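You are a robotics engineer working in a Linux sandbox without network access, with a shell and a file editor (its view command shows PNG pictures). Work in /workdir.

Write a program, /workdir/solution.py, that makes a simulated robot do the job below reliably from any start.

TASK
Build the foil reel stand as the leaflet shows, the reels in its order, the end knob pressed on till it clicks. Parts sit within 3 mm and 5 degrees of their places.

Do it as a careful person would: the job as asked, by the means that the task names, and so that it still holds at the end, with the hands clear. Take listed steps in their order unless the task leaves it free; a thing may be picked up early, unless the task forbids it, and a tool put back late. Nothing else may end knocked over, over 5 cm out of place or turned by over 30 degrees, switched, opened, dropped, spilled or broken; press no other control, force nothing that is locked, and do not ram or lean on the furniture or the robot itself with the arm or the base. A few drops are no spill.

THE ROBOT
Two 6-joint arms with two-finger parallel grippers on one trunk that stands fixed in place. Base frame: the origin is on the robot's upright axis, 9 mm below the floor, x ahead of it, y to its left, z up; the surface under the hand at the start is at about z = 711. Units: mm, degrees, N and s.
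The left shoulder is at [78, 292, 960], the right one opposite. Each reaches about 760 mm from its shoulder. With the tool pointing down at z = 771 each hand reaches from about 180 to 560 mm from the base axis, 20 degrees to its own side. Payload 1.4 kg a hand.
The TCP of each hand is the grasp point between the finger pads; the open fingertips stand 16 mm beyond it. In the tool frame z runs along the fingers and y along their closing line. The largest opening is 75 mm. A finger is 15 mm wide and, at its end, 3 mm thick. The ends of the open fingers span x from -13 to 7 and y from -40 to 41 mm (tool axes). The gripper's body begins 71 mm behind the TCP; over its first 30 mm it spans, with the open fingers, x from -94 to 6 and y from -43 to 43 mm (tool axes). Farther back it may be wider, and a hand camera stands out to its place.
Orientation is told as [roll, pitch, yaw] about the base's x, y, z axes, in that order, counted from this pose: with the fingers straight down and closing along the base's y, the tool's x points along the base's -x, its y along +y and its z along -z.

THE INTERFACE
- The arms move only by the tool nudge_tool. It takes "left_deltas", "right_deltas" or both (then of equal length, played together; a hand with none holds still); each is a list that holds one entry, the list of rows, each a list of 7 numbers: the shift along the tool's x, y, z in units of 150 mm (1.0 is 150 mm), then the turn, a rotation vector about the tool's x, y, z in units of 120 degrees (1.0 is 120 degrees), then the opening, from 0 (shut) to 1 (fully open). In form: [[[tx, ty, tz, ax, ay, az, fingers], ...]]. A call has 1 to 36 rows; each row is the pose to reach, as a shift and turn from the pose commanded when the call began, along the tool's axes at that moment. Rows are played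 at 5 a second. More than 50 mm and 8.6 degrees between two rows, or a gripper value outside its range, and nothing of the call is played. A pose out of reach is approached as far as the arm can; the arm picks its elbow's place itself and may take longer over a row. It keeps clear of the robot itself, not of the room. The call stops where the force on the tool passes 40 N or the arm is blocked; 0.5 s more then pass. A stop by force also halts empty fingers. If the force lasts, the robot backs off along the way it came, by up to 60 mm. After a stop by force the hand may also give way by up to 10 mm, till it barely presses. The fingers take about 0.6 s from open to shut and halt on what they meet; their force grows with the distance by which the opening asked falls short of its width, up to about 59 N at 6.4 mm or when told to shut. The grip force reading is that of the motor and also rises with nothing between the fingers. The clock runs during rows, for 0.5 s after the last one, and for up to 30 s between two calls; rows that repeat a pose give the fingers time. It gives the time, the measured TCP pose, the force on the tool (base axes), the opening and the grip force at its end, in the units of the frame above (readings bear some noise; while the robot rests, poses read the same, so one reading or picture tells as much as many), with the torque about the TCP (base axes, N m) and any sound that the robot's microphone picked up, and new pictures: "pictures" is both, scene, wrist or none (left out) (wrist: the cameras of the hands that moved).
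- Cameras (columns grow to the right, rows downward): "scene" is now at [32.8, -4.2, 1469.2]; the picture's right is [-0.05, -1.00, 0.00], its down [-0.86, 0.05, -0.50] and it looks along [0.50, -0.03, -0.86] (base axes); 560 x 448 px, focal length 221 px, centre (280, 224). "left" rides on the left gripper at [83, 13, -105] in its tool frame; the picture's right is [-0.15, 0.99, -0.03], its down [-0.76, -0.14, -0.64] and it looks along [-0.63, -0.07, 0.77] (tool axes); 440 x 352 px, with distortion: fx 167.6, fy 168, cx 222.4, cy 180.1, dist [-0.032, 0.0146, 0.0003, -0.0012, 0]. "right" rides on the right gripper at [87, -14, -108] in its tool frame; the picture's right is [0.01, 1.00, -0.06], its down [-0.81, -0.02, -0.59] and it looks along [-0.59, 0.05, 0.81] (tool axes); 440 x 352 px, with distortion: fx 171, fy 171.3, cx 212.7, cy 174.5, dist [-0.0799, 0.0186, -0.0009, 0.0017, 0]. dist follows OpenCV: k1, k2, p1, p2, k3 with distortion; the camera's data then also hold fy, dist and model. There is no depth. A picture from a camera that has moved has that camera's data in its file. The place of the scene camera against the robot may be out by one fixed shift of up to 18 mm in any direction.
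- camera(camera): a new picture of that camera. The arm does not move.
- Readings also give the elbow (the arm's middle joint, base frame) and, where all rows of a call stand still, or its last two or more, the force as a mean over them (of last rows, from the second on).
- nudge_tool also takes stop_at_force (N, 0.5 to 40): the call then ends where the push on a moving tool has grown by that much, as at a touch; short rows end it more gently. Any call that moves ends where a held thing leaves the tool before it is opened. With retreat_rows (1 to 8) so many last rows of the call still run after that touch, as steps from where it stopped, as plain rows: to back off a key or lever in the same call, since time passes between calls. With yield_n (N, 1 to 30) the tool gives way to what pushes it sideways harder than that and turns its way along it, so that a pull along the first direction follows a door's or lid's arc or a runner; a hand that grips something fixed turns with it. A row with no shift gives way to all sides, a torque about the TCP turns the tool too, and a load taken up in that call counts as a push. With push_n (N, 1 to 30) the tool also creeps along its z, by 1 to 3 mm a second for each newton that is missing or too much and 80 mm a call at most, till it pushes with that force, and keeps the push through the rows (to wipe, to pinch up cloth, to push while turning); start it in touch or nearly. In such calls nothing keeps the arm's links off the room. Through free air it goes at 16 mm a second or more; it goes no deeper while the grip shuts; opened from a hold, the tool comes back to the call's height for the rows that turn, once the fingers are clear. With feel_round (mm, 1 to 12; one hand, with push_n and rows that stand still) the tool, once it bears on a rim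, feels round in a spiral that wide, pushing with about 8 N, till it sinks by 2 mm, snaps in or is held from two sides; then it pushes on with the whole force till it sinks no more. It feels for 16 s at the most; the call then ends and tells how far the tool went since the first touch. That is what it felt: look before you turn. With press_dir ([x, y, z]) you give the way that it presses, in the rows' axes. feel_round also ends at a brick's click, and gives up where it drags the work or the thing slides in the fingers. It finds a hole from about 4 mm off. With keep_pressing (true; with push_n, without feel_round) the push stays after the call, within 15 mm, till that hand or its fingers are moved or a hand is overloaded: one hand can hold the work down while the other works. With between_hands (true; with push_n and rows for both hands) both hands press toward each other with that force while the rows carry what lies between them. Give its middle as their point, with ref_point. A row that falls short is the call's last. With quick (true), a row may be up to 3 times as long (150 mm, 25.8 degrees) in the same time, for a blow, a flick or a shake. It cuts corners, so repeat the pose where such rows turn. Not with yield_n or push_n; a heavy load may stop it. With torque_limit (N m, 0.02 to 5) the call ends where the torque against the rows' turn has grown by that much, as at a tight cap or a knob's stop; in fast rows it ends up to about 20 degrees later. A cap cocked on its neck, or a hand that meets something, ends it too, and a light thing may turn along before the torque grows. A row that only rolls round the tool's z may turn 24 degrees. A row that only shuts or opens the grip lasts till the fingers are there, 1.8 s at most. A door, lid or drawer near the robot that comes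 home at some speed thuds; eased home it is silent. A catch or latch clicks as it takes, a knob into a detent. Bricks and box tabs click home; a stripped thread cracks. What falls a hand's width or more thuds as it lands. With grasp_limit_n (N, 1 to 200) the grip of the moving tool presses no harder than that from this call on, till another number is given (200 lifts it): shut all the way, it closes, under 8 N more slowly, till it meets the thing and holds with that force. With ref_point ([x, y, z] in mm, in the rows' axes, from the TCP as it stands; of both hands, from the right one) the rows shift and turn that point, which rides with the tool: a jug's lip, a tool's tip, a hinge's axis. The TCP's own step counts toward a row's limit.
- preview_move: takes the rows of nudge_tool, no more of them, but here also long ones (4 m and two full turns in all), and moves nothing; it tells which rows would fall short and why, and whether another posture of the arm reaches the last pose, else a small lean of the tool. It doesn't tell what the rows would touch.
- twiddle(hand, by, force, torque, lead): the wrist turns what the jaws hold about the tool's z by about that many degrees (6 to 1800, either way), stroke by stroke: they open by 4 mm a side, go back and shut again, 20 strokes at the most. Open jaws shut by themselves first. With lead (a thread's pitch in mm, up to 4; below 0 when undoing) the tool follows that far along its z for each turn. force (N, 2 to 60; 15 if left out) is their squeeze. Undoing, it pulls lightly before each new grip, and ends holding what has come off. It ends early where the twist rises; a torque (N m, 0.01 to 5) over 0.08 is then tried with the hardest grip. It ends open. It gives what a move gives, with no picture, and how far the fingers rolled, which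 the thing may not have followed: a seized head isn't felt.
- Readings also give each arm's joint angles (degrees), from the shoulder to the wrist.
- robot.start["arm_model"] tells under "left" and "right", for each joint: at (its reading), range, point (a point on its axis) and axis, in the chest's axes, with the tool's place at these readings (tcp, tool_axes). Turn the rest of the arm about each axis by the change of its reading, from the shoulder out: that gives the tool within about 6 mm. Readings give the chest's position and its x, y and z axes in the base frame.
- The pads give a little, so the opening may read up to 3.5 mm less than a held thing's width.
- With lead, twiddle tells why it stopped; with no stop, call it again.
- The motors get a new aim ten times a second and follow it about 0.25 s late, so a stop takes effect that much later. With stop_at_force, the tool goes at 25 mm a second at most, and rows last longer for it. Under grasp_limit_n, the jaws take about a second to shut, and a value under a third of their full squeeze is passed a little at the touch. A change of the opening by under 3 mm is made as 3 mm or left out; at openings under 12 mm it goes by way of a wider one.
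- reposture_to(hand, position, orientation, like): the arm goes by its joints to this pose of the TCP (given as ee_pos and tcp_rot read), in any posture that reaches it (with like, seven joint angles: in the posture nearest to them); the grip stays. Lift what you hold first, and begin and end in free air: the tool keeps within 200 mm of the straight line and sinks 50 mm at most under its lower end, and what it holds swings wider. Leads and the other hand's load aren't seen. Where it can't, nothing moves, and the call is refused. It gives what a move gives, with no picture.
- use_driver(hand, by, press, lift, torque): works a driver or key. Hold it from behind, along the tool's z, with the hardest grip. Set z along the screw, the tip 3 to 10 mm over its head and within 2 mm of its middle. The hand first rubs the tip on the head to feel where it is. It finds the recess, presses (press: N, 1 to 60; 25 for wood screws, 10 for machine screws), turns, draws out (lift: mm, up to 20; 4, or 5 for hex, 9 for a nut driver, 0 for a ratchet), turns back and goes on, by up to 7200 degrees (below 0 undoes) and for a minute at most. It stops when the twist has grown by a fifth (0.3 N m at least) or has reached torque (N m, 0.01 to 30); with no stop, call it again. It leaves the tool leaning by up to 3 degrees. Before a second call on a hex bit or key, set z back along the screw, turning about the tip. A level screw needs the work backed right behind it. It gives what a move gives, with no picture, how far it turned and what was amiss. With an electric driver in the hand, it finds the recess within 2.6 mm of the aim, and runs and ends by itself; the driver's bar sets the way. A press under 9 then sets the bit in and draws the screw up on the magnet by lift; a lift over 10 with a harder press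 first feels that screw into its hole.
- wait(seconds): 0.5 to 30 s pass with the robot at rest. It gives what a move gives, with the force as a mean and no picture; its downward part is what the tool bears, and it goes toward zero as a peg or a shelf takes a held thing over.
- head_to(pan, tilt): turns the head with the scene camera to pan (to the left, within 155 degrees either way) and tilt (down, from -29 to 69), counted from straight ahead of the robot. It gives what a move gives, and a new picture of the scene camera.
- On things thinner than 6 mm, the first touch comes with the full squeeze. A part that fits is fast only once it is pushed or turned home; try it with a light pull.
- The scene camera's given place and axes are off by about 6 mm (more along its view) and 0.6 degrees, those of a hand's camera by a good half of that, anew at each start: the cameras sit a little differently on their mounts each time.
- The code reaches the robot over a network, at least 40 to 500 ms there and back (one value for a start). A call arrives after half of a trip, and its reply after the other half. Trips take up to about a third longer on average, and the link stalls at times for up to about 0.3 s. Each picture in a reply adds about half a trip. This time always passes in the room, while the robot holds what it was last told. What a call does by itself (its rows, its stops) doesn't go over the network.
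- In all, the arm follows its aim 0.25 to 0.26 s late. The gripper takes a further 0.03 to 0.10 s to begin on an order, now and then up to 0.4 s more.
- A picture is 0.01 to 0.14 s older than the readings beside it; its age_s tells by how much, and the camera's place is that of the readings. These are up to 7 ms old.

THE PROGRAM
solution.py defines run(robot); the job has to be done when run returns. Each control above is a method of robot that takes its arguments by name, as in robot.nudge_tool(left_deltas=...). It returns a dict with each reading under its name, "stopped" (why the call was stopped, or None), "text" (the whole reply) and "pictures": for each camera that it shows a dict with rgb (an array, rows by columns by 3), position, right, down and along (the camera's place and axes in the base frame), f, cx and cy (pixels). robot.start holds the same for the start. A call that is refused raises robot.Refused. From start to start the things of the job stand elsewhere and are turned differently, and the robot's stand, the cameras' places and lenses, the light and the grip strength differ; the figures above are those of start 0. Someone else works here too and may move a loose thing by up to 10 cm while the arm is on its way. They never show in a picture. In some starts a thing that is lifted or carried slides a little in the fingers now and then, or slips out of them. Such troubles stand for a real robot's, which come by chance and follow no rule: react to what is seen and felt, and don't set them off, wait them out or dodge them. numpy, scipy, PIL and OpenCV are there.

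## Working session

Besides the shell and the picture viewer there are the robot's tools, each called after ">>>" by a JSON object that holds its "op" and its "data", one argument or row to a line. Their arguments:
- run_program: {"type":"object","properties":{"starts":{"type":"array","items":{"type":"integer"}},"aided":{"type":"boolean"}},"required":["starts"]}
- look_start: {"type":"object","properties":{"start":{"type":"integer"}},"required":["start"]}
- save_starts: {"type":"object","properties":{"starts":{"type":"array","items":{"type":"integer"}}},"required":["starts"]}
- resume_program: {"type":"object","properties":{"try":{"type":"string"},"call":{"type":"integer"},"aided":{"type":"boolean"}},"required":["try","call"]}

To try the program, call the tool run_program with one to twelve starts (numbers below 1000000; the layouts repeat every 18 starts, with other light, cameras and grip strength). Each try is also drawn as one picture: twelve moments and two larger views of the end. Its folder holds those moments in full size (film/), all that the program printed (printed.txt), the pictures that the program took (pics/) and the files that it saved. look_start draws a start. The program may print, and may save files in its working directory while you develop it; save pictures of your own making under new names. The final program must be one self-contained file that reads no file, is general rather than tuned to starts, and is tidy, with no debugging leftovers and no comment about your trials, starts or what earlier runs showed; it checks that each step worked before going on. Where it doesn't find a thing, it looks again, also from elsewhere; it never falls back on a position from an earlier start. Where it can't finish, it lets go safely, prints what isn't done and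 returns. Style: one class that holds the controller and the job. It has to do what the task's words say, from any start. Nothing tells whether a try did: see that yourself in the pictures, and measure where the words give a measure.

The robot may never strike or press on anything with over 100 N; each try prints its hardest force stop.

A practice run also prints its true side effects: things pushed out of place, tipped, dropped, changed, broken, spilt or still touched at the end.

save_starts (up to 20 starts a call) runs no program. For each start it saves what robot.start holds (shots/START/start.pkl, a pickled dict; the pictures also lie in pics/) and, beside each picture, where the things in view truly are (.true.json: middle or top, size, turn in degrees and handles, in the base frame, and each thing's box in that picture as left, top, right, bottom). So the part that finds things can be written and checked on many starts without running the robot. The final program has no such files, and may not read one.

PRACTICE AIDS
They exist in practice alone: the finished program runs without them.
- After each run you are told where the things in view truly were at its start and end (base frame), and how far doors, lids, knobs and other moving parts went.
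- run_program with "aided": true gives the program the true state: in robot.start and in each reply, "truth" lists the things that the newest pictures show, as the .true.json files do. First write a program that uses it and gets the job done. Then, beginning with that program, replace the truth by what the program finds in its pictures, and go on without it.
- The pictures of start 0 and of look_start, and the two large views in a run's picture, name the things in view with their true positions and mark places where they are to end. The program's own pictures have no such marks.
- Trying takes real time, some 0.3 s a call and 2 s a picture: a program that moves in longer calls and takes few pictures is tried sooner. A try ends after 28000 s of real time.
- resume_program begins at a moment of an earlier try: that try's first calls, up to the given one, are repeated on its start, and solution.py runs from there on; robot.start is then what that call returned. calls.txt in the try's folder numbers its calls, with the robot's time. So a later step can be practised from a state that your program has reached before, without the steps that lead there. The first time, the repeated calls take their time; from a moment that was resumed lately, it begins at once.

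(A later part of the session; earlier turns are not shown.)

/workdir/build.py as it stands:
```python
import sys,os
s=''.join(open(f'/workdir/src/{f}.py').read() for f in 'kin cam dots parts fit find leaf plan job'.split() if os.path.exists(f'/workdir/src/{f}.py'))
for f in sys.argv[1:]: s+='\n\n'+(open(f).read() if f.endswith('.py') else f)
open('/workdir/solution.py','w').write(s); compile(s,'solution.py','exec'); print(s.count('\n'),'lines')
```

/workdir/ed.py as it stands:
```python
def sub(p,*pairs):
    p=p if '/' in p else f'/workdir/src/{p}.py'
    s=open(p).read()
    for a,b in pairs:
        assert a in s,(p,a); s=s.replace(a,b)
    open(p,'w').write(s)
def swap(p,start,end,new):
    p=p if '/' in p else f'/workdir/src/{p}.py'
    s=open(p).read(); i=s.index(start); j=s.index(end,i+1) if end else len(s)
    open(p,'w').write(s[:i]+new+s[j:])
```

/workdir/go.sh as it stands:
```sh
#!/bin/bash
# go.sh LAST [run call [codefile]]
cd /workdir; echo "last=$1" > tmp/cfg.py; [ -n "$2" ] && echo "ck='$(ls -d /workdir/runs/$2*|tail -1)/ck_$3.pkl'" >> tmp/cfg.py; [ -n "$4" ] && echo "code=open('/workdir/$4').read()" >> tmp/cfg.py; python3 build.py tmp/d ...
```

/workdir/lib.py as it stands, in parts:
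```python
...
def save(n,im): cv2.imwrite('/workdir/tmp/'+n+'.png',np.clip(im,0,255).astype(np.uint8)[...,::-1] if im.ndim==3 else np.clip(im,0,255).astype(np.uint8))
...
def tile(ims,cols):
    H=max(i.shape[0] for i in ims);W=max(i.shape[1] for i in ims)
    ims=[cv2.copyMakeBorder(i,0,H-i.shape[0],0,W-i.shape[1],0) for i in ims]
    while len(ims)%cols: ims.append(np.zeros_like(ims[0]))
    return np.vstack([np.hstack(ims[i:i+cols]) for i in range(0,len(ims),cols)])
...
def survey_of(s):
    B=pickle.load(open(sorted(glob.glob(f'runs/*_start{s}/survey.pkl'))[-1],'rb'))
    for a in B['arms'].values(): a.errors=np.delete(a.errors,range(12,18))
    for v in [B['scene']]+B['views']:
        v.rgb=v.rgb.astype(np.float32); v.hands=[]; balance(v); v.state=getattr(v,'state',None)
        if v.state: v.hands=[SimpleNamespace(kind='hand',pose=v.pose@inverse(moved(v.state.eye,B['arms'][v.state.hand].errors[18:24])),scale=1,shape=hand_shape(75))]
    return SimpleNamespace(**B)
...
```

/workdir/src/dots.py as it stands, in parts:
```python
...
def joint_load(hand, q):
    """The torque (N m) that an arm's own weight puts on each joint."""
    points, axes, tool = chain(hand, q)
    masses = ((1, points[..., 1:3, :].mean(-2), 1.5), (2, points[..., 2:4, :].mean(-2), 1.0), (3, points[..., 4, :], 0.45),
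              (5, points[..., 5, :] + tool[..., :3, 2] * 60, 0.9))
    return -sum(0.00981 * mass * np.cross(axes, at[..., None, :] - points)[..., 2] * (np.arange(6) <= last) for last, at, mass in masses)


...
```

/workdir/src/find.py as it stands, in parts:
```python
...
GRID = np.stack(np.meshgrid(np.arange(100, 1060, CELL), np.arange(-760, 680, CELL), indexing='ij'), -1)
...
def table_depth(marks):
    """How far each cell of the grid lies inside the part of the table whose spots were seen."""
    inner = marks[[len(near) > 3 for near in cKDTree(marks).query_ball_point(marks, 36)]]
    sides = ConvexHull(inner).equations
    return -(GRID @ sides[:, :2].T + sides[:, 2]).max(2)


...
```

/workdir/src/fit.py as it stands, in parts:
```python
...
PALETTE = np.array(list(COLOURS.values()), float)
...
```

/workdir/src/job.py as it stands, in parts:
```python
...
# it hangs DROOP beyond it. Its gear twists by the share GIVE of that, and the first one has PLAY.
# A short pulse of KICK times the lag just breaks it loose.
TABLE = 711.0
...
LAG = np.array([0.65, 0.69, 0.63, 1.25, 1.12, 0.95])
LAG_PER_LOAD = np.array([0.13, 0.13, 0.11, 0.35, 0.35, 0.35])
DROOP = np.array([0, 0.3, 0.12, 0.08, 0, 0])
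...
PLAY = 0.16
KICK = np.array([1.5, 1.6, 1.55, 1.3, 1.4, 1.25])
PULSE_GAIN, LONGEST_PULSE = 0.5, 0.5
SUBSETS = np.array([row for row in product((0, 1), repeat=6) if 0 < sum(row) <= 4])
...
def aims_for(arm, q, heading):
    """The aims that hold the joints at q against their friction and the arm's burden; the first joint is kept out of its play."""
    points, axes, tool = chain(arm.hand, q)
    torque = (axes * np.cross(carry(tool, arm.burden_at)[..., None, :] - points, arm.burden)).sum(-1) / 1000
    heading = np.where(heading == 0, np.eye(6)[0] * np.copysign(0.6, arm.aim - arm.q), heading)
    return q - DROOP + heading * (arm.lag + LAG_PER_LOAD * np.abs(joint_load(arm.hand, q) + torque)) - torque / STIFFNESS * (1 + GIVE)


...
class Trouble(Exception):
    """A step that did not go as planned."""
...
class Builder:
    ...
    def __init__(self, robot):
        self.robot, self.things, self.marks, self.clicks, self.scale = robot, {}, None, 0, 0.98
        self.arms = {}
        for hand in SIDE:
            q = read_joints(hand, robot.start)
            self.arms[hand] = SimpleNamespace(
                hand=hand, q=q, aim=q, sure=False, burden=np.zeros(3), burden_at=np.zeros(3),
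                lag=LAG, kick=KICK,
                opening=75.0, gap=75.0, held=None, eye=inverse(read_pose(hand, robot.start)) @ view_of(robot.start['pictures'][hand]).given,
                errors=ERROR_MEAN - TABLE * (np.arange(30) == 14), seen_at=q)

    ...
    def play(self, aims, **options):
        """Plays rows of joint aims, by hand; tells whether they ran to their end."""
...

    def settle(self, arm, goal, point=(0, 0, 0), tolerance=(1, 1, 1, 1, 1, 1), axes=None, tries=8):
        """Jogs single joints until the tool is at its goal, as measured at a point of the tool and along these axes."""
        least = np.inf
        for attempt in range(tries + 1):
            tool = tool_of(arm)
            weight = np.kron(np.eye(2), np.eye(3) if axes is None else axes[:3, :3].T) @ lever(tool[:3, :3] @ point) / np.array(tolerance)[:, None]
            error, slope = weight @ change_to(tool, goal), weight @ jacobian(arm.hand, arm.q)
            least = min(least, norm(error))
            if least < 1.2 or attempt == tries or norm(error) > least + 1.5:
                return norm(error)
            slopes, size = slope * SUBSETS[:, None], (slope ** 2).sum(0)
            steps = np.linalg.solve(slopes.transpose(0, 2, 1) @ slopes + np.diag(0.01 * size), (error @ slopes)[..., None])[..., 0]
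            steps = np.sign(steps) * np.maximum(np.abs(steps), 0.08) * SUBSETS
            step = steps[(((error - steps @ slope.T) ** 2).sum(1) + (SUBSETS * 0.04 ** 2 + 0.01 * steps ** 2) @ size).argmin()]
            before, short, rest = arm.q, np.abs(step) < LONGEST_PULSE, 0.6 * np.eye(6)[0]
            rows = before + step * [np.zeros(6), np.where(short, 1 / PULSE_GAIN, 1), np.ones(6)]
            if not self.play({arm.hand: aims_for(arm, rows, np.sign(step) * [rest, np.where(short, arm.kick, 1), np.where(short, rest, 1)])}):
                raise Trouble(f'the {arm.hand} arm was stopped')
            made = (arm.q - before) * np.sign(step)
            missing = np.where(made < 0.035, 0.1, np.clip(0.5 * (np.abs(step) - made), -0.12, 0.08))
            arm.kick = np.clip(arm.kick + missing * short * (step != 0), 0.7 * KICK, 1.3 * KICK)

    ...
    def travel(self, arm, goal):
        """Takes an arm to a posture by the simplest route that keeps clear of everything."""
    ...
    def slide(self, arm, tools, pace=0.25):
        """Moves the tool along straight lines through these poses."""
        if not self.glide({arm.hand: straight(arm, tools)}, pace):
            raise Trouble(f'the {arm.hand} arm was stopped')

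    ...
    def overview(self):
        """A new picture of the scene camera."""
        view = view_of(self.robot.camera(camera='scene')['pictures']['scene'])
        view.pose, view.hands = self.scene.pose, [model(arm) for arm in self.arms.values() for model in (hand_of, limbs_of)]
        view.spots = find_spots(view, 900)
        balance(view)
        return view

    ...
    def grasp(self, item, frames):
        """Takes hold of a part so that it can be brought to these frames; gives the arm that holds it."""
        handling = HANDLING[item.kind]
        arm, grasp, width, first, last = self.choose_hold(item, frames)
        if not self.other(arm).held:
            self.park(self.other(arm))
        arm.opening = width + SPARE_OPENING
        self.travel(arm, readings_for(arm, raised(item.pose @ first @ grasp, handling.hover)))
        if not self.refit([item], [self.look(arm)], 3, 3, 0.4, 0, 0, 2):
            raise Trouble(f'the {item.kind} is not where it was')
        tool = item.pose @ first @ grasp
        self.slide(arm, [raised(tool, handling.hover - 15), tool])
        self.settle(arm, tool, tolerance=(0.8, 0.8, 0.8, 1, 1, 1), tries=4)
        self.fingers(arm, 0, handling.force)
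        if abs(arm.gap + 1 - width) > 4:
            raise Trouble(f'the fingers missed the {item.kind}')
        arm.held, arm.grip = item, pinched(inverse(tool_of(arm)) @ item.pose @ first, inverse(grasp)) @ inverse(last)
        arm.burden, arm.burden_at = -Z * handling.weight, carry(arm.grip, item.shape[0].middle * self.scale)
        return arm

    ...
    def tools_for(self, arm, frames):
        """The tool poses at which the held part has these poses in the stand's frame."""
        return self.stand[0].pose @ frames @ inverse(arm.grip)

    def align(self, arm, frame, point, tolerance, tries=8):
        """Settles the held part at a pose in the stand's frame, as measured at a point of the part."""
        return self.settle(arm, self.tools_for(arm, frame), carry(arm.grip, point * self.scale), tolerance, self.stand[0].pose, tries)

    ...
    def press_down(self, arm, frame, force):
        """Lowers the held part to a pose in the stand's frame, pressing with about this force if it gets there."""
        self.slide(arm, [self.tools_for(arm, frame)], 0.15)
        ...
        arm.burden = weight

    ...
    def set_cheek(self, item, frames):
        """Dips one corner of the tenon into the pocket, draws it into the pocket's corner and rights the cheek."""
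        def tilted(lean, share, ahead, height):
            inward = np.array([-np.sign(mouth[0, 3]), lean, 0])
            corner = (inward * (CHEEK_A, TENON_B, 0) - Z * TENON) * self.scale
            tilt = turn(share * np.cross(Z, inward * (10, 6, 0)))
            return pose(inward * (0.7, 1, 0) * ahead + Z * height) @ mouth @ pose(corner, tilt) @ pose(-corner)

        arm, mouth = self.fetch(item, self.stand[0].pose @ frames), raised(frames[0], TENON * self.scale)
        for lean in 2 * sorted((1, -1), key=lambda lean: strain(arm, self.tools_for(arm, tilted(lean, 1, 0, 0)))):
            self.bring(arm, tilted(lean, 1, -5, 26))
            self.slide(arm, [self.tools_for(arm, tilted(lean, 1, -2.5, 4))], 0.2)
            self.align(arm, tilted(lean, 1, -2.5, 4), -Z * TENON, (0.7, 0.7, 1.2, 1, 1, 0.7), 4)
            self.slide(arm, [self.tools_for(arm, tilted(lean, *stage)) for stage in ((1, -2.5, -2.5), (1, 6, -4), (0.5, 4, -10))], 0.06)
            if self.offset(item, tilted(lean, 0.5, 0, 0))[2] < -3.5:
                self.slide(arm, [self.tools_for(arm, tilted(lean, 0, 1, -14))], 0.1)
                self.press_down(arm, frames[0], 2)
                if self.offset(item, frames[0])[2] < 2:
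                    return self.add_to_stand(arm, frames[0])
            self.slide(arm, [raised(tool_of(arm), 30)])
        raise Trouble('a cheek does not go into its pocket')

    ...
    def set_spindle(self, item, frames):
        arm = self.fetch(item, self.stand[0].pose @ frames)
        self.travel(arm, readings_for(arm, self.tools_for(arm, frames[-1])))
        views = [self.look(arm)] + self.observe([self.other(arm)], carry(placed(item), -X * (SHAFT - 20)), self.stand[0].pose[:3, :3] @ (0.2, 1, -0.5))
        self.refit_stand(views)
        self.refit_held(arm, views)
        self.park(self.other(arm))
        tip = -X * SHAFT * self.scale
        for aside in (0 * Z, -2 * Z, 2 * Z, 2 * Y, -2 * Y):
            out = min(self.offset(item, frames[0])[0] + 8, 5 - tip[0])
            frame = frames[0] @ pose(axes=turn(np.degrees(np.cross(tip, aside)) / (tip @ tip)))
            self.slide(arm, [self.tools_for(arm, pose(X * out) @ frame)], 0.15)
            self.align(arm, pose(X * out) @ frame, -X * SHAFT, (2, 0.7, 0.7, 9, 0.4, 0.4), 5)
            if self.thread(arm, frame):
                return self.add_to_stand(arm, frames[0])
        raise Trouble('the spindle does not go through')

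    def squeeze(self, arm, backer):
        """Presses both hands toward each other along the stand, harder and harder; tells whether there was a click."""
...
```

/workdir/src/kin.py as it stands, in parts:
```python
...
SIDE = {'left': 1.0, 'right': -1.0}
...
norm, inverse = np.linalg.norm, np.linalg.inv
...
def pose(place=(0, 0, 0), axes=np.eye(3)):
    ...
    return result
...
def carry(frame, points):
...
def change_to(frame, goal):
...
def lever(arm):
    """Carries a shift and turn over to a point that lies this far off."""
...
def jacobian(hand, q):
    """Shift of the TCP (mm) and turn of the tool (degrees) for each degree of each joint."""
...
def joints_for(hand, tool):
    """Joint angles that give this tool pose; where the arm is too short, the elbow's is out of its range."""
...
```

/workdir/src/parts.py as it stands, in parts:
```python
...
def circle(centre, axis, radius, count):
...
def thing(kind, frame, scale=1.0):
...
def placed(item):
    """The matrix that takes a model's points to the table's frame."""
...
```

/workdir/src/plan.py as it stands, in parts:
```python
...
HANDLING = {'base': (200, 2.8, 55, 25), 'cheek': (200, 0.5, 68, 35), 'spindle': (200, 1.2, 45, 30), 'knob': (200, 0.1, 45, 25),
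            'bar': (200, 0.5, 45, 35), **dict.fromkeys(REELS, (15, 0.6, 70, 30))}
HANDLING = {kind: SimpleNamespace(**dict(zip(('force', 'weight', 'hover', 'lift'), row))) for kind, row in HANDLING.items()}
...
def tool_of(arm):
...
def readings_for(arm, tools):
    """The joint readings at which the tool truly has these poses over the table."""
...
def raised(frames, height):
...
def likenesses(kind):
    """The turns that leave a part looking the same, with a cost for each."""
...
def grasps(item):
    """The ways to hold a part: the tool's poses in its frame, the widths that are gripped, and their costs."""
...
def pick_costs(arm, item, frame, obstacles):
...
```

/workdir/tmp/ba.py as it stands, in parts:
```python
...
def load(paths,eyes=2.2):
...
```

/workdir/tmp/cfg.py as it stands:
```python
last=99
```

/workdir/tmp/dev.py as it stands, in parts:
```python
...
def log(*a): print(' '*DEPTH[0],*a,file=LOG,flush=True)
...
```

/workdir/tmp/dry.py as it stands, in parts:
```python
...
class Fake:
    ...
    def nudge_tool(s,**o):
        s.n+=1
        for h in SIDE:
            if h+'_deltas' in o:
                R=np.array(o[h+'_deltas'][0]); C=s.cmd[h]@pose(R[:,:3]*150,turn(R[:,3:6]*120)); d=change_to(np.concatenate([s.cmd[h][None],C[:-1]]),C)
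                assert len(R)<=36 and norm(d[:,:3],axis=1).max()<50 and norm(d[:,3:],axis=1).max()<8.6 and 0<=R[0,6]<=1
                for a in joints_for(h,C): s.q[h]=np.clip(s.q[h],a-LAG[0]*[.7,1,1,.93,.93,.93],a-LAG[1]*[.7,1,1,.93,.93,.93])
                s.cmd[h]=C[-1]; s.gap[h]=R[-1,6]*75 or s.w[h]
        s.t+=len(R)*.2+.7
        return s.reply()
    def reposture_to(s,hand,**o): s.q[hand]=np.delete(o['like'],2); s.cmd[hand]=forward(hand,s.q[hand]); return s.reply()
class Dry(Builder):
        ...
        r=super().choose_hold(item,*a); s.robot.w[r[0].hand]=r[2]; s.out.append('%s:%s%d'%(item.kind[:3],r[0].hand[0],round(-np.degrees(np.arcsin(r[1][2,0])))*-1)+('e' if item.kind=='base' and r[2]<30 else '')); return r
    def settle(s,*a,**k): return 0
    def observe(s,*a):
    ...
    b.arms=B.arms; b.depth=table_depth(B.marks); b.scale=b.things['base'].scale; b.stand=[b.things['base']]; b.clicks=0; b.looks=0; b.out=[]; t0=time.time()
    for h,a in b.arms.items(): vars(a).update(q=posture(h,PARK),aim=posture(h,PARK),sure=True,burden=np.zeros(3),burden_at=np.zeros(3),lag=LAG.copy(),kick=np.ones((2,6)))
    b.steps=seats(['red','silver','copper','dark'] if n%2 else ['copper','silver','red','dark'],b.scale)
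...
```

```bash
cd /workdir && cat > tmp/t.py <<'EOF'
from lib import *
rows=[]
for d in ['031_start17','032_start18','032_start24']:
    R=pickle.load(open(f'runs/{d}/rec.pkl','rb')); T={int(l.split()[0]):float(l.split()[1]) for l in open(f'runs/{d}/calls.txt')}
    S=set()
    for l in open(f'runs/{d}/log.txt'):
        w=l.split()
        if len(w)>1 and w[1]=='settle': S|=set(range(int(w[0])-int(w[-2])+1,int(w[0])+1))
    for a,b in zip(R,R[1:]):
        if b['n'] in S:
            for h in SIDE:
                if norm(a[h][0]-b[h][0])>0:
                    st=b[h][0]+DROOP-a[h][1]; dq=b[h][1]-a[h][1]
                    if abs(st[2])>.06 and not b[h][5] or abs(dq[2])>.3: rows.append((d[-2:],b['n'],h[0],'%.1f'%(T[b['n']]-T[b['n']-1]),'step',st[1:4],'dq',dq[1:4],'pre',(a[h][0]-a[h][1])[1:3],b[h][1][1:4].round(0),b[h][5] or ''))
for r in rows: print(*r)
EOF
./py tmp/t.py | sed 's/  */ /g; s/\[ /[/g'
```

```text
17 323 l 1.2 step [0.12 -0.28 -2.43] dq [0.29 -0.79 -0.77] pre [-0.28 -0.16] [44. 117. -13.] 
17 371 r 1.2 step [0. 0.17 0. ] dq [-0.06 0.33 0.01] pre [1.66 1.02] [46. 91. 33.] 
17 410 l 1.2 step [0. 0.23 0. ] dq [-0.03 1.2 -0.22] pre [1.61 1.33] [55. 78. 36.] 
18 60 l 1.4 step [-0.55 -0.13 -2.21] dq [-1.18 -0.5 -0.57] pre [1.62 -0.51] [65. 42. 42.] cheek
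18 79 l 1.1 step [0. -0.23 0. ] dq [-0.06 0.01 -0.2 ] pre [1.77 0.95] [49. 82. 11.] 
18 106 l 1.2 step [-0.43 -0.15 -0.17] dq [-0.12 0.37 -0.3 ] pre [1.37 0.94] [46. 79. 27.] copper
18 119 r 1.2 step [0. -0.34 0.1 ] dq [-0.05 0. -0.1 ] pre [2.26 -0.01] [68. 53. 24.] 
18 120 r 1.2 step [0. -0.18 0. ] dq [-0.02 -1.37 -0.02] pre [-0.25 -0.46] [68. 52. 24.] 
18 127 r 1.2 step [-0.21 1.44 0.09] dq [-0.04 0.45 0.38] pre [1.62 0.91] [48. 82. 32.] dark
18 128 r 1.2 step [-0.1 -0.12 -0.16] dq [0.07 0.34 -0.07] pre [-0.47 0.87] [48. 83. 32.] dark
18 139 r 1.3 step [0. 0.12 -0.14] dq [-0.03 -0.05 -0.17] pre [1.98 0.7 ] [54. 76. 30.] 
18 140 r 1.1 step [0. 0.22 0. ] dq [-0.01 0.6 -0.01] pre [-0.27 0.05] [54. 77. 30.] 
18 148 r 1.2 step [-0.22 0.12 1.97] dq [-0.04 0.42 0.43] pre [1.52 0.83] [48. 86. 24.] red
18 284 r 1.1 step [0. 0.15 0. ] dq [0.04 0.57 0.03] pre [-0.23 -0.13] [51. 80. 32.] 
18 307 r 1.2 step [0. 0.12 0. ] dq [0.03 0.71 -0. ] pre [-0.22 -0.15] [52. 77. 37.] 
18 336 r 1.2 step [0. -0.13 -0.21] dq [0.04 0.28 -0.86] pre [1.97 0.61] [54. 75. 29.] 
18 375 r 1.3 step [0. -0.33 0. ] dq [-0.06 -0.04 -0.25] pre [1.51 -0.52] [41. 123. -28.] 
24 33 r 1.2 step [0. -0.21 0. ] dq [-0.01 -0.39 -0.02] pre [1.81 0.81] [57. 78. 24.] 
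24 34 r 1.3 step [0. 0.19 0. ] dq [-0.02 0.39 -0.02] pre [-0.29 0.06] [57. 78. 23.] 
24 49 l 1.2 step [0. -0.19 2.12] dq [-0. -0.78 0.76] pre [-0.34 -0.3 ] [60. 66. 19.] 
24 74 l 1.2 step [-0.2 0.01 -0.35] dq [0.01 0.31 0.02] pre [-0.48 -0.13] [52. 81. 9.] cheek
24 85 l 1.2 step [-0.21 -0.22 -0.01] dq [0.21 -0.68 0.65] pre [1.89 -1.48] [66. 47. 42.] cheek
24 106 l 1.2 step [2.77 0.19 -0.18] dq [0.32 1. -0.06] pre [0.29 -0.27] [66. 47. 42.] cheek
24 126 l 1.2 step [-0.25 -0.57 -0.21] dq [0.01 -0.58 0.34] pre [1.56 0.59] [53. 68. 34.] red
24 146 r 1.3 step [-0.19 1.63 -0.3 ] dq [-0.04 0.86 -0.37] pre [1.28 1.25] [39. 110. -1.] dark
24 156 r 1.2 step [0. 0.14 -2.06] dq [0.04 1.15 -0.93] pre [2.21 0.44] [65. 62. 29.] 
24 282 l 1.2 step [0. 0.26 -0.14] dq [0.03 -0.02 -0.19] pre [1.82 1.08] [58. 81. 24.] 
24 283 l 1.3 step [0. 0.27 0. ] dq [-0.05 0.72 -0.09] pre [-0.33 0.16] [57. 81. 24.] 
24 284 l 1.2 step [0. -0.33 0. ] dq [0.01 -0.01 0. ] pre [-0.25 -0.56] [57. 81. 24.] 
24 285 l 1.2 step [0. -0.32 0. ] dq [-0. 0. -0.] pre [-0.31 -0.44] [57. 81. 24.] 
```

```bash
cd /workdir && cat > tmp/x1.py <<'EOF'
arm=b.arms['right']; h='right'
for Q in ([40,30,78,42,85,-40],[45,48,52,40,87,-24]):
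  b.travel(arm,np.array(Q,float))
  for j in (1,2):
    e=np.eye(6)[j]
    for s in (1,-1):
        b.play({h:[aims_for(arm,arm.q,np.zeros(6))]*2}); q0=arm.q.copy(); a0=aims_for(arm,q0,np.zeros(6)); o=[]
        L=(aims_for(arm,q0,e)-a0)[j]
        for a in np.arange(-.2,1.01,.1):
            b.play({h:[a0+s*e*(L+a)]}); o.append(int(100*s*(arm.q-q0)[j]))
        log('stair',j,s,'L %.2f'%L,o); o=[]
        for a in np.arange(1.3,2.11,.08):
            b.play({h:[aims_for(arm,arm.q,np.zeros(6))]}); q0=arm.q.copy(); a0=aims_for(arm,q0,np.zeros(6))
            b.play({h:[a0,a0+s*e*L*a,a0]}); o.append(int(100*s*(arm.q-q0)[j]))
        log('pulse',j,s,o)
raise Exception('done')
EOF
./go.sh 0 032_start18 27 tmp/x1.py
```

```text
1738 lines
```

>>> {"op": "resume_program", "data": {
  "try": "032_start18",
  "call": 27
}}

```text
start 18: the program ran to its end; ended at 341 s after 290 calls; force stops 0; side effects: none; picture: runs/033_start18/film.png
truly, at the start (base frame, mm): reel stand base middle [538.0, -98.0, 726.0], turned -148.0 degrees; stand cheek middle [590.0, 173.0, 770.0], turned -101.0 degrees; stand cheek middle [577.0, 105.0, 770.0], turned -101.0 degrees; copper foil reel middle [421.0, 119.0, 745.0], turned -68.0 degrees; silver foil reel middle [446.0, 241.0, 745.0], turned 78.0 degrees; red foil reel middle [409.0, 58.0, 745.0], turned -70.0 degrees; dark foil reel middle [434.0, 180.0, 745.0], turned -70.0 degrees; steel spindle middle [314.0, -265.0, 731.0], turned 171.0 degrees; top bar middle [514.0, -317.0, 720.0], turned -2.0 degrees; blue end knob middle [354.0, -65.0, 728.0], turned 79.0 degrees
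truly, at the end (base frame, mm): reel stand base middle [538.0, -98.0, 726.0], turned -148.0 degrees; stand cheek middle [590.0, 173.0, 770.0], turned -101.0 degrees; stand cheek middle [577.0, 105.0, 770.0], turned -101.0 degrees; copper foil reel middle [421.0, 119.0, 745.0], turned -68.0 degrees; silver foil reel middle [446.0, 241.0, 745.0], turned 78.0 degrees; red foil reel middle [409.0, 58.0, 745.0], turned -70.0 degrees; dark foil reel middle [434.0, 180.0, 745.0], turned -70.0 degrees; steel spindle middle [314.0, -265.0, 731.0], turned 171.0 degrees; top bar middle [514.0, -317.0, 720.0], turned -2.0 degrees; blue end knob middle [354.0, -65.0, 728.0], turned 79.0 degrees; leaflet middle [787.0, -88.0, 833.0], turned -112.0 degrees
failed
```

```bash
cd /workdir && ./lg
```

```text
runs/033_start18
 stair 1 1 L 1.91 [-1, 25, 26, 36, 36, 35, 36, 64, 64, 63, 81, 80, 79]
 pulse 1 1 [0, 0, 28, 25, 19, 29, 60, 38, 44, 36, 73]
 stair 1 -1 L 1.96 [6, 9, 9, 9, 9, 38, 43, 44, 43, 63, 62, 98, 112]
 pulse 1 -1 [0, 1, 1, 13, 21, 40, 15, 30, 45, 102, 106]
 stair 2 1 L 1.26 [1, 1, 1, 51, 86, 85, 93, 113, 112, 150, 150, 149, 149]
 pulse 2 1 [1, 0, 77, 59, 72, 46, 3, 38, 66, 58, 46]
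 stair 2 -1 L 1.24 [3, 55, 55, 53, 53, 53, 52, 93, 93, 93, 113, 115, 114]
 pulse 2 -1 [0, 0, 0, 0, 0, 11, 34, 36, 90, 9, 48]
 stair 1 1 L 2.22 [-6, -3, -3, -4, 49, 50, 52, 52, 51, 51, 55, 76, 77]
 pulse 1 1 [0, 2, 18, 14, 1, 46, 91, 39, 48, 32, 68]
 stair 1 -1 L 2.26 [15, 36, 38, 36, 38, 37, 38, 41, 43, 43, 42, 43, 87]
 pulse 1 -1 [0, 17, 5, 11, 37, 15, 94, 70, 51, 54, 122]
 stair 2 1 L 1.34 [-1, -2, 8, 21, 112, 111, 111, 111, 110, 127, 127, 149, 150]
 pulse 2 1 [43, 51, 91, 0, 1, 8, 0, 79, 29, 82, 102]
 stair 2 -1 L 1.32 [9, 19, 28, 58, 141, 132, 132, 131, 131, 182, 182, 183, 183]
 pulse 2 -1 [32, 38, 20, 14, 0, 59, 8, 13, 44, 72, 63]
 EXC [('run', 1731), ('<module>', 16)] Exception('done')
```

```bash
cd /workdir && cat > tmp/x1.py <<'EOF'
arm=b.arms['right']; h='right'
for Q in ([40,30,78,42,85,-40],[45,48,52,40,87,-24]):
  b.travel(arm,np.array(Q,float))
  for j in (1,2):
   e=np.eye(6)[j]
   for pre,post,A in ((-1,-1.3,np.arange(1.7,2.9,.1)),(0,-1.6,np.arange(1.6,2.8,.1))):
    o={1:[],-1:[]}
    for a in A:
      for s in (1,-1):
            q0=arm.q.copy(); a0=aims_for(arm,q0,np.zeros(6)); L=(aims_for(arm,q0,e)-a0)[j]
            b.play({h:[a0+s*e*L*k for k in (pre,a,post,0)]}); o[s].append(int(100*s*(arm.q-q0)[j]))
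    log('pulse',j,pre,o[1],o[-1])
raise Exception('done')
EOF
./go.sh 0 032_start18 27 tmp/x1.py
```

```text
1738 lines
```

>>> {"op": "resume_program", "data": {
  "try": "032_start18",
  "call": 27
}}

```text
start 18: the program ran to its end; ended at 372 s after 194 calls; force stops 0; side effects: none; picture: runs/034_start18/film.png
truly, at the start (base frame, mm): reel stand base middle [538.0, -98.0, 726.0], turned -148.0 degrees; stand cheek middle [590.0, 173.0, 770.0], turned -101.0 degrees; stand cheek middle [577.0, 105.0, 770.0], turned -101.0 degrees; copper foil reel middle [421.0, 119.0, 745.0], turned -68.0 degrees; silver foil reel middle [446.0, 241.0, 745.0], turned 78.0 degrees; red foil reel middle [409.0, 58.0, 745.0], turned -70.0 degrees; dark foil reel middle [434.0, 180.0, 745.0], turned -70.0 degrees; steel spindle middle [314.0, -265.0, 731.0], turned 171.0 degrees; top bar middle [514.0, -317.0, 720.0], turned -2.0 degrees; blue end knob middle [354.0, -65.0, 728.0], turned 79.0 degrees
truly, at the end (base frame, mm): reel stand base middle [538.0, -98.0, 726.0], turned -148.0 degrees; stand cheek middle [590.0, 173.0, 770.0], turned -101.0 degrees; stand cheek middle [577.0, 105.0, 770.0], turned -101.0 degrees; copper foil reel middle [421.0, 119.0, 745.0], turned -68.0 degrees; silver foil reel middle [446.0, 241.0, 745.0], turned 78.0 degrees; red foil reel middle [409.0, 58.0, 745.0], turned -70.0 degrees; dark foil reel middle [434.0, 180.0, 745.0], turned -70.0 degrees; steel spindle middle [314.0, -265.0, 731.0], turned 171.0 degrees; blue end knob middle [354.0, -65.0, 728.0], turned 79.0 degrees; leaflet middle [787.0, -88.0, 833.0], turned -112.0 degrees
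failed
```

```bash
cd /workdir && ./lg
```

```text
runs/034_start18
 pulse 1 -1 [-10, 57, 15, 25, 25, 24, 25, 49, 32, 34, 71, -3] [0, 18, 20, 13, 33, 71, 6, 14, 28, 1, 5, 15]
 pulse 1 0 [2, 42, 7, -8, 21, 21, -2, -17, -22, -55, 8, -52] [-16, -43, -5, 16, 1, -28, 8, 73, 22, -28, 3, -11]
 pulse 2 -1 [0, 0, 22, 15, 3, 3, 56, 30, 39, 30, 43, 52] [0, 6, 0, -7, -3, -53, 8, 32, 58, 14, 11, 38]
 pulse 2 0 [18, 0, 0, 0, 43, 55, 30, 48, 7, 30, 70, 58] [1, -22, 2, -11, 7, 14, 41, 31, -15, -3, 5, 49]
 pulse 1 -1 [41, 44, -5, -32, 78, 25, 50, 83, 87, 110, 76, 44] [7, 44, 6, 111, 51, 67, -59, 11, 95, 20, 16, -28]
 pulse 1 0 [33, -14, 0, -73, -13, -32, 47, -15, -15, -36, -31, 70] [-2, -34, -30, 26, -30, 7, 9, 20, 3, -25, -73, 46]
 pulse 2 -1 [-7, 78, 19, 20, 14, 69, 44, 31, 133, 48, 60, 35] [0, 0, -48, -13, -15, 21, 76, 8, 17, 4, 61, -40]
 pulse 2 0 [-8, 33, -12, 6, 16, -32, 63, 46, 65, 10, 89, -8] [10, -31, -28, -26, 19, -33, -4, -13, -26, -1, -70, -15]
 EXC [('run', 1731), ('<module>', 13)] Exception('done')
```

```bash
cd /workdir && cat > tmp/e1.py <<'EOF'
from ed import *
swap('job',"    def settle(self","    def reposture",'''    def settle(self, arm, goal, point=(0, 0, 0), tolerance=(1, 1, 1, 1, 1, 1), axes=None, tries=10):
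        """Jogs single joints until the tool is at its goal, as measured at a point of the tool and along these axes."""
        for attempt in range(tries + 1):
            tool = tool_of(arm)
            weight = np.kron(np.eye(2), np.eye(3) if axes is None else axes[:3, :3].T) @ lever(tool[:3, :3] @ point) / np.array(tolerance)[:, None]
            error, slope = weight @ change_to(tool, goal), weight @ jacobian(arm.hand, arm.q)
            if norm(error) < 1.2 + 1.5 * (attempt / tries) ** 2 or attempt == tries:
                return norm(error)
            slopes, size = slope * SUBSETS[:, None], (slope ** 2).sum(0)
            steps = np.linalg.solve(slopes.transpose(0, 2, 1) @ slopes + np.diag(0.03 * size), (error @ slopes)[..., None])[..., 0]
            steps = np.sign(steps) * np.clip(np.abs(steps), 0.08, 1.0) * SUBSETS
            step = steps[(((error - steps @ slope.T) ** 2).sum(1) + (SUBSETS * JOG_SCATTER ** 2 + 0.03 * steps ** 2) @ size).argmin()]
            before, short, rest = arm.q, np.abs(step) < LONGEST_PULSE, 0.6 * np.eye(6)[0]
            rows = before + step * [np.zeros(6), np.where(short, 1 / PULSE_GAIN, 1), np.ones(6)]
            if not self.play({arm.hand: aims_for(arm, rows, np.sign(step) * [rest, np.where(short, arm.kick, 1), np.where(short, rest, 1)])}):
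                raise Trouble(f'the {arm.hand} arm was stopped')
            made = (arm.q - before) * np.sign(step)
            missing = np.where(made < 0.035, 0.08, np.clip(0.4 * (np.abs(step) - made), -0.1, 0.06))
            arm.kick = np.clip(0.95 * arm.kick + 0.05 * KICK + missing * short * (step != 0), 0.75 * KICK, 1.2 * KICK)

''')
sub('job',("# A short pulse of KICK times the lag just breaks it loose.","# A short pulse of KICK times the lag just breaks it loose, and it comes to rest some JOG_SCATTER off."),
("KICK = np.array([1.5, 1.6, 1.55, 1.3, 1.4, 1.25])","KICK = np.array([1.45, 1.4, 1.35, 1.3, 1.4, 1.25])\nJOG_SCATTER = np.array([0.05, 0.14, 0.2, 0.06, 0.06, 0.08])"),
("tolerance=(0.8, 0.8, 0.8, 1, 1, 1), tries=4)","tolerance=(0.8, 0.8, 1.1, 1.2, 1.2, 1))"),
("tolerance, tries=8):","tolerance, tries=10):"),("(0.7, 0.7, 1.2, 1, 1, 0.7), 4)","(0.8, 0.8, 2, 1.2, 1.2, 0.7))"),("(2, 0.7, 0.7, 9, 0.4, 0.4), 5)","(3, 0.7, 0.7, 9, 0.4, 0.4))"))
sub('/workdir/tmp/dry.py',("for a in joints_for(h,C): s.q[h]=np.clip(s.q[h],a-LAG[0]*[.7,1,1,.93,.93,.93],a-LAG[1]*[.7,1,1,.93,.93,.93])",
"for a in joints_for(h,C): L=(LAG+LAG_PER_LOAD*abs(joint_load(h,s.q[h])))*[.7,.95,.97,.93,.92,.93]; s.q[h]=np.clip(s.q[h],a+DROOP-L,a+DROOP+L)"),
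("kick=np.ones((2,6))","kick=KICK"),
("    def settle(s,","    def overview(s): return None\n    def squeeze(s,*a): return True\n    def press_down(s,arm,f,_): s.slide(arm,[s.tools_for(arm,f)])\n    def settle(s,"))
EOF
./py tmp/e1.py; (./py tmp/dry.py 10 0 1 2 3 4 5 6 7 8 > tmp/o1 2>&1 &  ./py tmp/dry.py 10 9 10 11 12 13 14 15 16 17 > tmp/o2 2>&1; wait); cat tmp/o1 tmp/o2
```

```text
0 480,-40,-109 bas:r-30 che:l-35 che:l-35 cop:l0 dar:l10 red:r-20 sil:l-10 spi:r-38 kno:l-38 spi:r-38 ROOM2 dar:r-10 red:r-20 sil:r-30 cop:l-10 bar:r-42 | 152 calls 361s cpu 5
1 374,-297,-96 che:r-35 che:r-35 red:r0 dar:r-10 cop:r-10 sil:r-20 spi:r12 kno:l-38 spi:r12 ROOM5 dar:r0 cop:r-10 sil:r-10 red:r-10 bar:r0 | 137 calls 339s cpu 7
2 480,20,-89 bas:r-30 bas:r-40e che:l-35 che:l-15 cop:l0 dar:r-30 red:r-20 sil:l-10 spi:r22 kno:l-38 spi:r-38 ROOM2 dar:r-10 red:l-20 sil:l-20 cop:l0 bar:l-42 | 162 calls 375s cpu 8
3 460,140,-89 bas:l15 che:l-15 che:l-15 red:l0 dar:l-10 cop:l-10 sil:l-10 spi:r-38 kno:l-38 spi:r-38 ROOM2 dar:l-10 cop:l-10 sil:l-20 red:l-10 bar:l-42 | 147 calls 339s cpu 6
4 440,-120,-100 bas:r-15 che:l-48 che:l-35 cop:l-10 dar:r-20 red:r-20 sil:r-30 spi:r32 kno:l-38 spi:r22 ROOM4 dar:r-10 red:r-20 sil:r-10 cop:r-10 TROUBLE no arm can take the bar to its place | 147 calls 337s cpu 6
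5 540,-60,-100 bas:r-30 che:l-48 che:l-35 red:l-10 dar:r-40 cop:r-20 sil:l-20 spi:r22 kno:l-38 spi:r-38 ROOM1 dar:r-10 cop:r-20 sil:r-20 red:l-10 bar:r-30 | 155 calls 365s cpu 5
6 500,-80,-119 bas:r-30 che:l-35 che:l-35 cop:l-10 dar:l0 red:r-20 sil:l-10 spi:r-38 kno:l-38 spi:r-38 ROOM1 dar:r-10 red:r-20 sil:r-20 cop:l0 bar:r-42 | 156 calls 361s cpu 5
7 480,140,-70 bas:l-30 bas:l-25e che:l-25 che:l-15 red:l0 dar:l-10 cop:l-10 sil:l-10 spi:r12 kno:l-38 spi:r22 ROOM4 dar:l-10 cop:l-20 sil:l-20 red:l0 TROUBLE no arm can take the bar to its place | 147 calls 332s cpu 7
8 480,-100,-109 bar:r-30 bas:r-15 che:l-35 LIM-1 che:l-35 LIM2 cop:l-10 dar:r-20 red:r-20 sil:l-20 spi:r-38 kno:l-38 spi:r-38 ROOM1 dar:r-10 red:r-20 sil:r-10 cop:l0 bar:r-42 | 161 calls 376s cpu 6
9 480,20,-89 bas:l-30 che:l-35 che:l-25 red:l-10 dar:r-40 cop:l-20 sil:l-10 spi:r22 kno:l-38 spi:r-38 ROOM2 dar:r-10 cop:l-20 sil:l-20 red:l0 bar:r-42 | 156 calls 374s cpu 8
10 540,60,-89 bas:r-40e bas:l-25e che:l-35 che:l-25 cop:l-10 dar:l10 red:l-20 sil:l-20 spi:r22 kno:l-38 spi:r-38 ROOM1 dar:r-10 red:l-20 sil:l-20 cop:l-10 cop:l0 bar:r-42 | 173 calls 398s cpu 9
11 460,140,-70 bas:l0 che:l-25 che:l-15 red:l0 dar:l-10 cop:l-10 sil:l-10 spi:r12 kno:l-38 spi:r22 ROOM4 dar:l-10 cop:l-10 sil:l-20 red:l0 bar:l-42 | 150 calls 334s cpu 8
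12 420,-280,-100 bas:r0 che:r-48 che:r-35 cop:r0 dar:r0 red:r-10 sil:r-20 spi:r12 kno:l-45 spi:r12 dar:r0 red:r-10 sil:r-10 cop:r-10 bar:r0 | 145 calls 354s cpu 7
13 562,-138,-12 TROUBLE no arm can take the base to its place | 0 calls 0s cpu 2
14 440,-60,-100 bas:r-15 che:l-35 che:l-25 cop:l-10 dar:r-20 red:r-20 sil:l-20 spi:r32 kno:l-38 spi:r-38 ROOM2 dar:r-10 red:r-20 sil:r-10 cop:l-10 bar:r-15 | 153 calls 356s cpu 5
15 480,-40,-100 bas:r-15 bas:r-15 che:l-35 che:l-35 red:l-10 dar:r-40 cop:r-30 sil:l-20 spi:r32 kno:l-38 spi:r-38 ROOM1 dar:r-10 cop:r-20 sil:r-20 red:l-10 bar:r-30 | 162 calls 394s cpu 8
16 480,-100,-100 bas:r-15 che:l-48 che:l-35 cop:l-10 dar:r-30 red:r-20 sil:l-20 spi:r32 kno:l-45 spi:r-38 ROOM2 dar:r-10 red:r-20 sil:r-10 cop:l-10 bar:r-15 | 153 calls 360s cpu 5
17 420,-40,-89 bas:r-15 che:l-35 che:l-15 red:l0 dar:r-30 cop:r-20 sil:l-10 spi:r22 kno:l-38 spi:r22 ROOM4 dar:r0 cop:l-20 sil:l-20 red:l-20 bar:r-15 | 152 calls 360s cpu 5
```

```bash
cd /workdir && cat > tmp/t.py <<'EOF'
from lib import *
def load(n):
    if n==23: c=SimpleNamespace(**pickle.load(open('runs/032_start23/ck_27.pkl','rb'))); return c.arms,c.things,c.depth
    B=survey_of(n); T=pickle.load(open(f'tmp/T{n}.pkl','rb')); T['trunk']=thing('trunk',pose(B.arms['left'].errors[12:15])); return B.arms,T,table_depth(B.marks)
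for n in (23,5,8,10,13,4,7):
    A,T,D=load(n); o=[]
    for k,t in T.items():
        if t.kind in HANDLING: o.append('%s %s'%(k[:3],'/'.join('%.1f'%pick_costs(a,t,t.pose,T.values()).min() for a in A.values())))
    print(n,*o)
    if n in(23,8):
        t=T['cheek 1']
        for t in (T['cheek 1'],T['cheek 2']):
            tools=t.pose@likenesses('cheek')[0][:,None]@grasps(t).tools
            for hh in (0,68): print('   ',t.pose[:2,3].round(),hh,readings_for(A['left'],raised(tools,hh))[:,-3:].round().astype(int).tolist())
EOF
./py tmp/t.py
```

```text
23 bas inf/0.7 che 0.6/inf che 0.2/inf bar inf/1.0 red 0.2/0.1 cop 0.1/0.4 dar 0.1/1.1 sil 0.2/4.5 kno 0.8/inf spi inf/0.3
    [607.  84.] 0 [[[20, 85, 14, 107, 83, -165], [19, 87, 14, 115, 82, -167], [19, 89, 14, 126, 80, -170]], [[21, 77, 28, 52, 96, 17], [22, 62, 61, 24, 99, 16], [23, 55, 83, -3, 103, 15]]]
    [607.  84.] 68 [[[20, 79, 14, 113, 83, -165], [19, 81, 14, 121, 82, -167], [18, 84, 14, 132, 80, -170]], [[21, 77, 14, 66, 96, 17], [22, 57, 55, 35, 99, 16], [23, 47, 80, 7, 103, 14]]]
    [614. 151.] 0 [[[14, 85, 14, 107, 86, -170], [13, 87, 14, 116, 85, -171], [13, 89, 14, 127, 84, -173]], [[15, 69, 45, 43, 94, 11], [15, 58, 70, 19, 95, 10], [16, 52, 90, -8, 98, 10]]]
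    [614. 151.] 68 [[[14, 79, 14, 114, 86, -170], [13, 81, 14, 122, 85, -171], [13, 84, 14, 132, 84, -173]], [[15, 67, 33, 57, 94, 11], [15, 52, 64, 30, 95, 10], [16, 44, 87, 3, 98, 10]]]
5 bas inf/0.7 che 0.2/inf che 0.6/inf bar inf/1.0 red 0.2/0.1 cop 0.1/0.4 dar 0.1/1.1 sil 0.2/4.5 kno 0.9/inf spi inf/0.3
8 bas inf/0.5 che 0.1/inf che 0.1/inf bar inf/0.7 red 0.1/0.1 cop 0.1/0.1 dar 0.1/0.3 sil 0.1/0.7 kno 0.9/inf spi inf/0.4
    [561. 120.] 0 [[[21, 55, 69, 29, 97, 16], [22, 48, 86, 9, 100, 15], [24, 44, 102, -15, 104, 14]], [[19, 84, 14, 105, 83, -166], [19, 86, 14, 113, 81, -168], [18, 88, 14, 123, 80, -171]]]
    [561. 120.] 68 [[[21, 50, 62, 41, 97, 16], [22, 42, 81, 21, 100, 15], [23, 35, 99, -3, 104, 13]], [[19, 77, 14, 111, 83, -166], [18, 79, 14, 119, 81, -168], [18, 82, 14, 129, 80, -171]]]
    [557.  52.] 0 [[[28, 62, 56, 36, 100, 22], [29, 54, 75, 16, 104, 21], [31, 48, 93, -9, 110, 19]], [[26, 84, 14, 104, 81, -160], [25, 86, 14, 112, 78, -163], [24, 88, 14, 123, 75, -167]]]
    [557.  52.] 68 [[[28, 59, 47, 49, 100, 22], [29, 48, 70, 27, 104, 21], [31, 40, 90, 3, 110, 19]], [[26, 78, 14, 110, 81, -160], [25, 80, 14, 118, 78, -163], [24, 83, 14, 128, 75, -167]]]
10 bas 1.9/1.1 che 0.1/inf che 0.1/inf bar inf/1.1 red 0.1/0.4 cop 0.1/0.6 dar 0.1/3.0 sil 0.1/inf kno 1.0/inf spi inf/0.4
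13 bas 3.4/0.1 che 0.1/inf che 0.1/inf bar 0.7/0.6 red 0.1/0.2 cop 0.1/0.4 dar 0.1/0.9 sil 0.1/2.6 kno 1.0/inf spi inf/0.4
4 bas inf/0.2 che 0.1/5.3 che 0.1/0.8 bar inf/inf red 0.1/0.1 cop 0.1/0.1 dar 0.1/0.1 sil 0.1/0.5 kno 1.3/inf spi inf/0.3
7 bas 0.3/1.3 che 0.0/inf che 0.0/inf bar inf/0.9 red 0.0/0.4 cop 0.1/0.7 dar 0.1/4.7 sil 0.2/inf kno 0.9/inf spi inf/0.5
```

```bash
cd /workdir && cat > tmp/lay2.py <<'EOF'
from lib import *
ims=[]
for n in map(int,sys.argv[1:]):
    B=survey_of(n); T=pickle.load(open(f'tmp/T{n}.pkl','rb')); D=table_depth(B.marks); k=.45
    im=np.full((330,500,3),255,np.uint8); P=lambda p:np.stack([(480-p[...,1])*k,(880-p[...,0])*k],-1).astype(np.int32)
    cv2.fillConvexPoly(im,cv2.convexHull(P(GRID[D>0])),(225,225,225))
    for t in sorted(T.values(),key=lambda t:t.pose[2,3]):
        for b in t.shape: cv2.fillConvexPoly(im,cv2.convexHull(P(carry(placed(t),b.corners))),PALETTE[b.material].tolist() if t.kind!='leaflet' else (200,200,160))
    for s in (1,-1):
        for r in (500,600): cv2.circle(im,tuple(P(np.array([60,300*s])).tolist()),int(r*k),(0,0,255) if s>0 else (255,0,0),1)
    cv2.putText(im,str(n),(5,20),0,.7,(0,0,0),2); ims.append(im)
save('a',tile(ims,3))
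EOF
./py tmp/lay2.py 5 8 10 13 4 7 2 16 6
```

```text
(no output)
```

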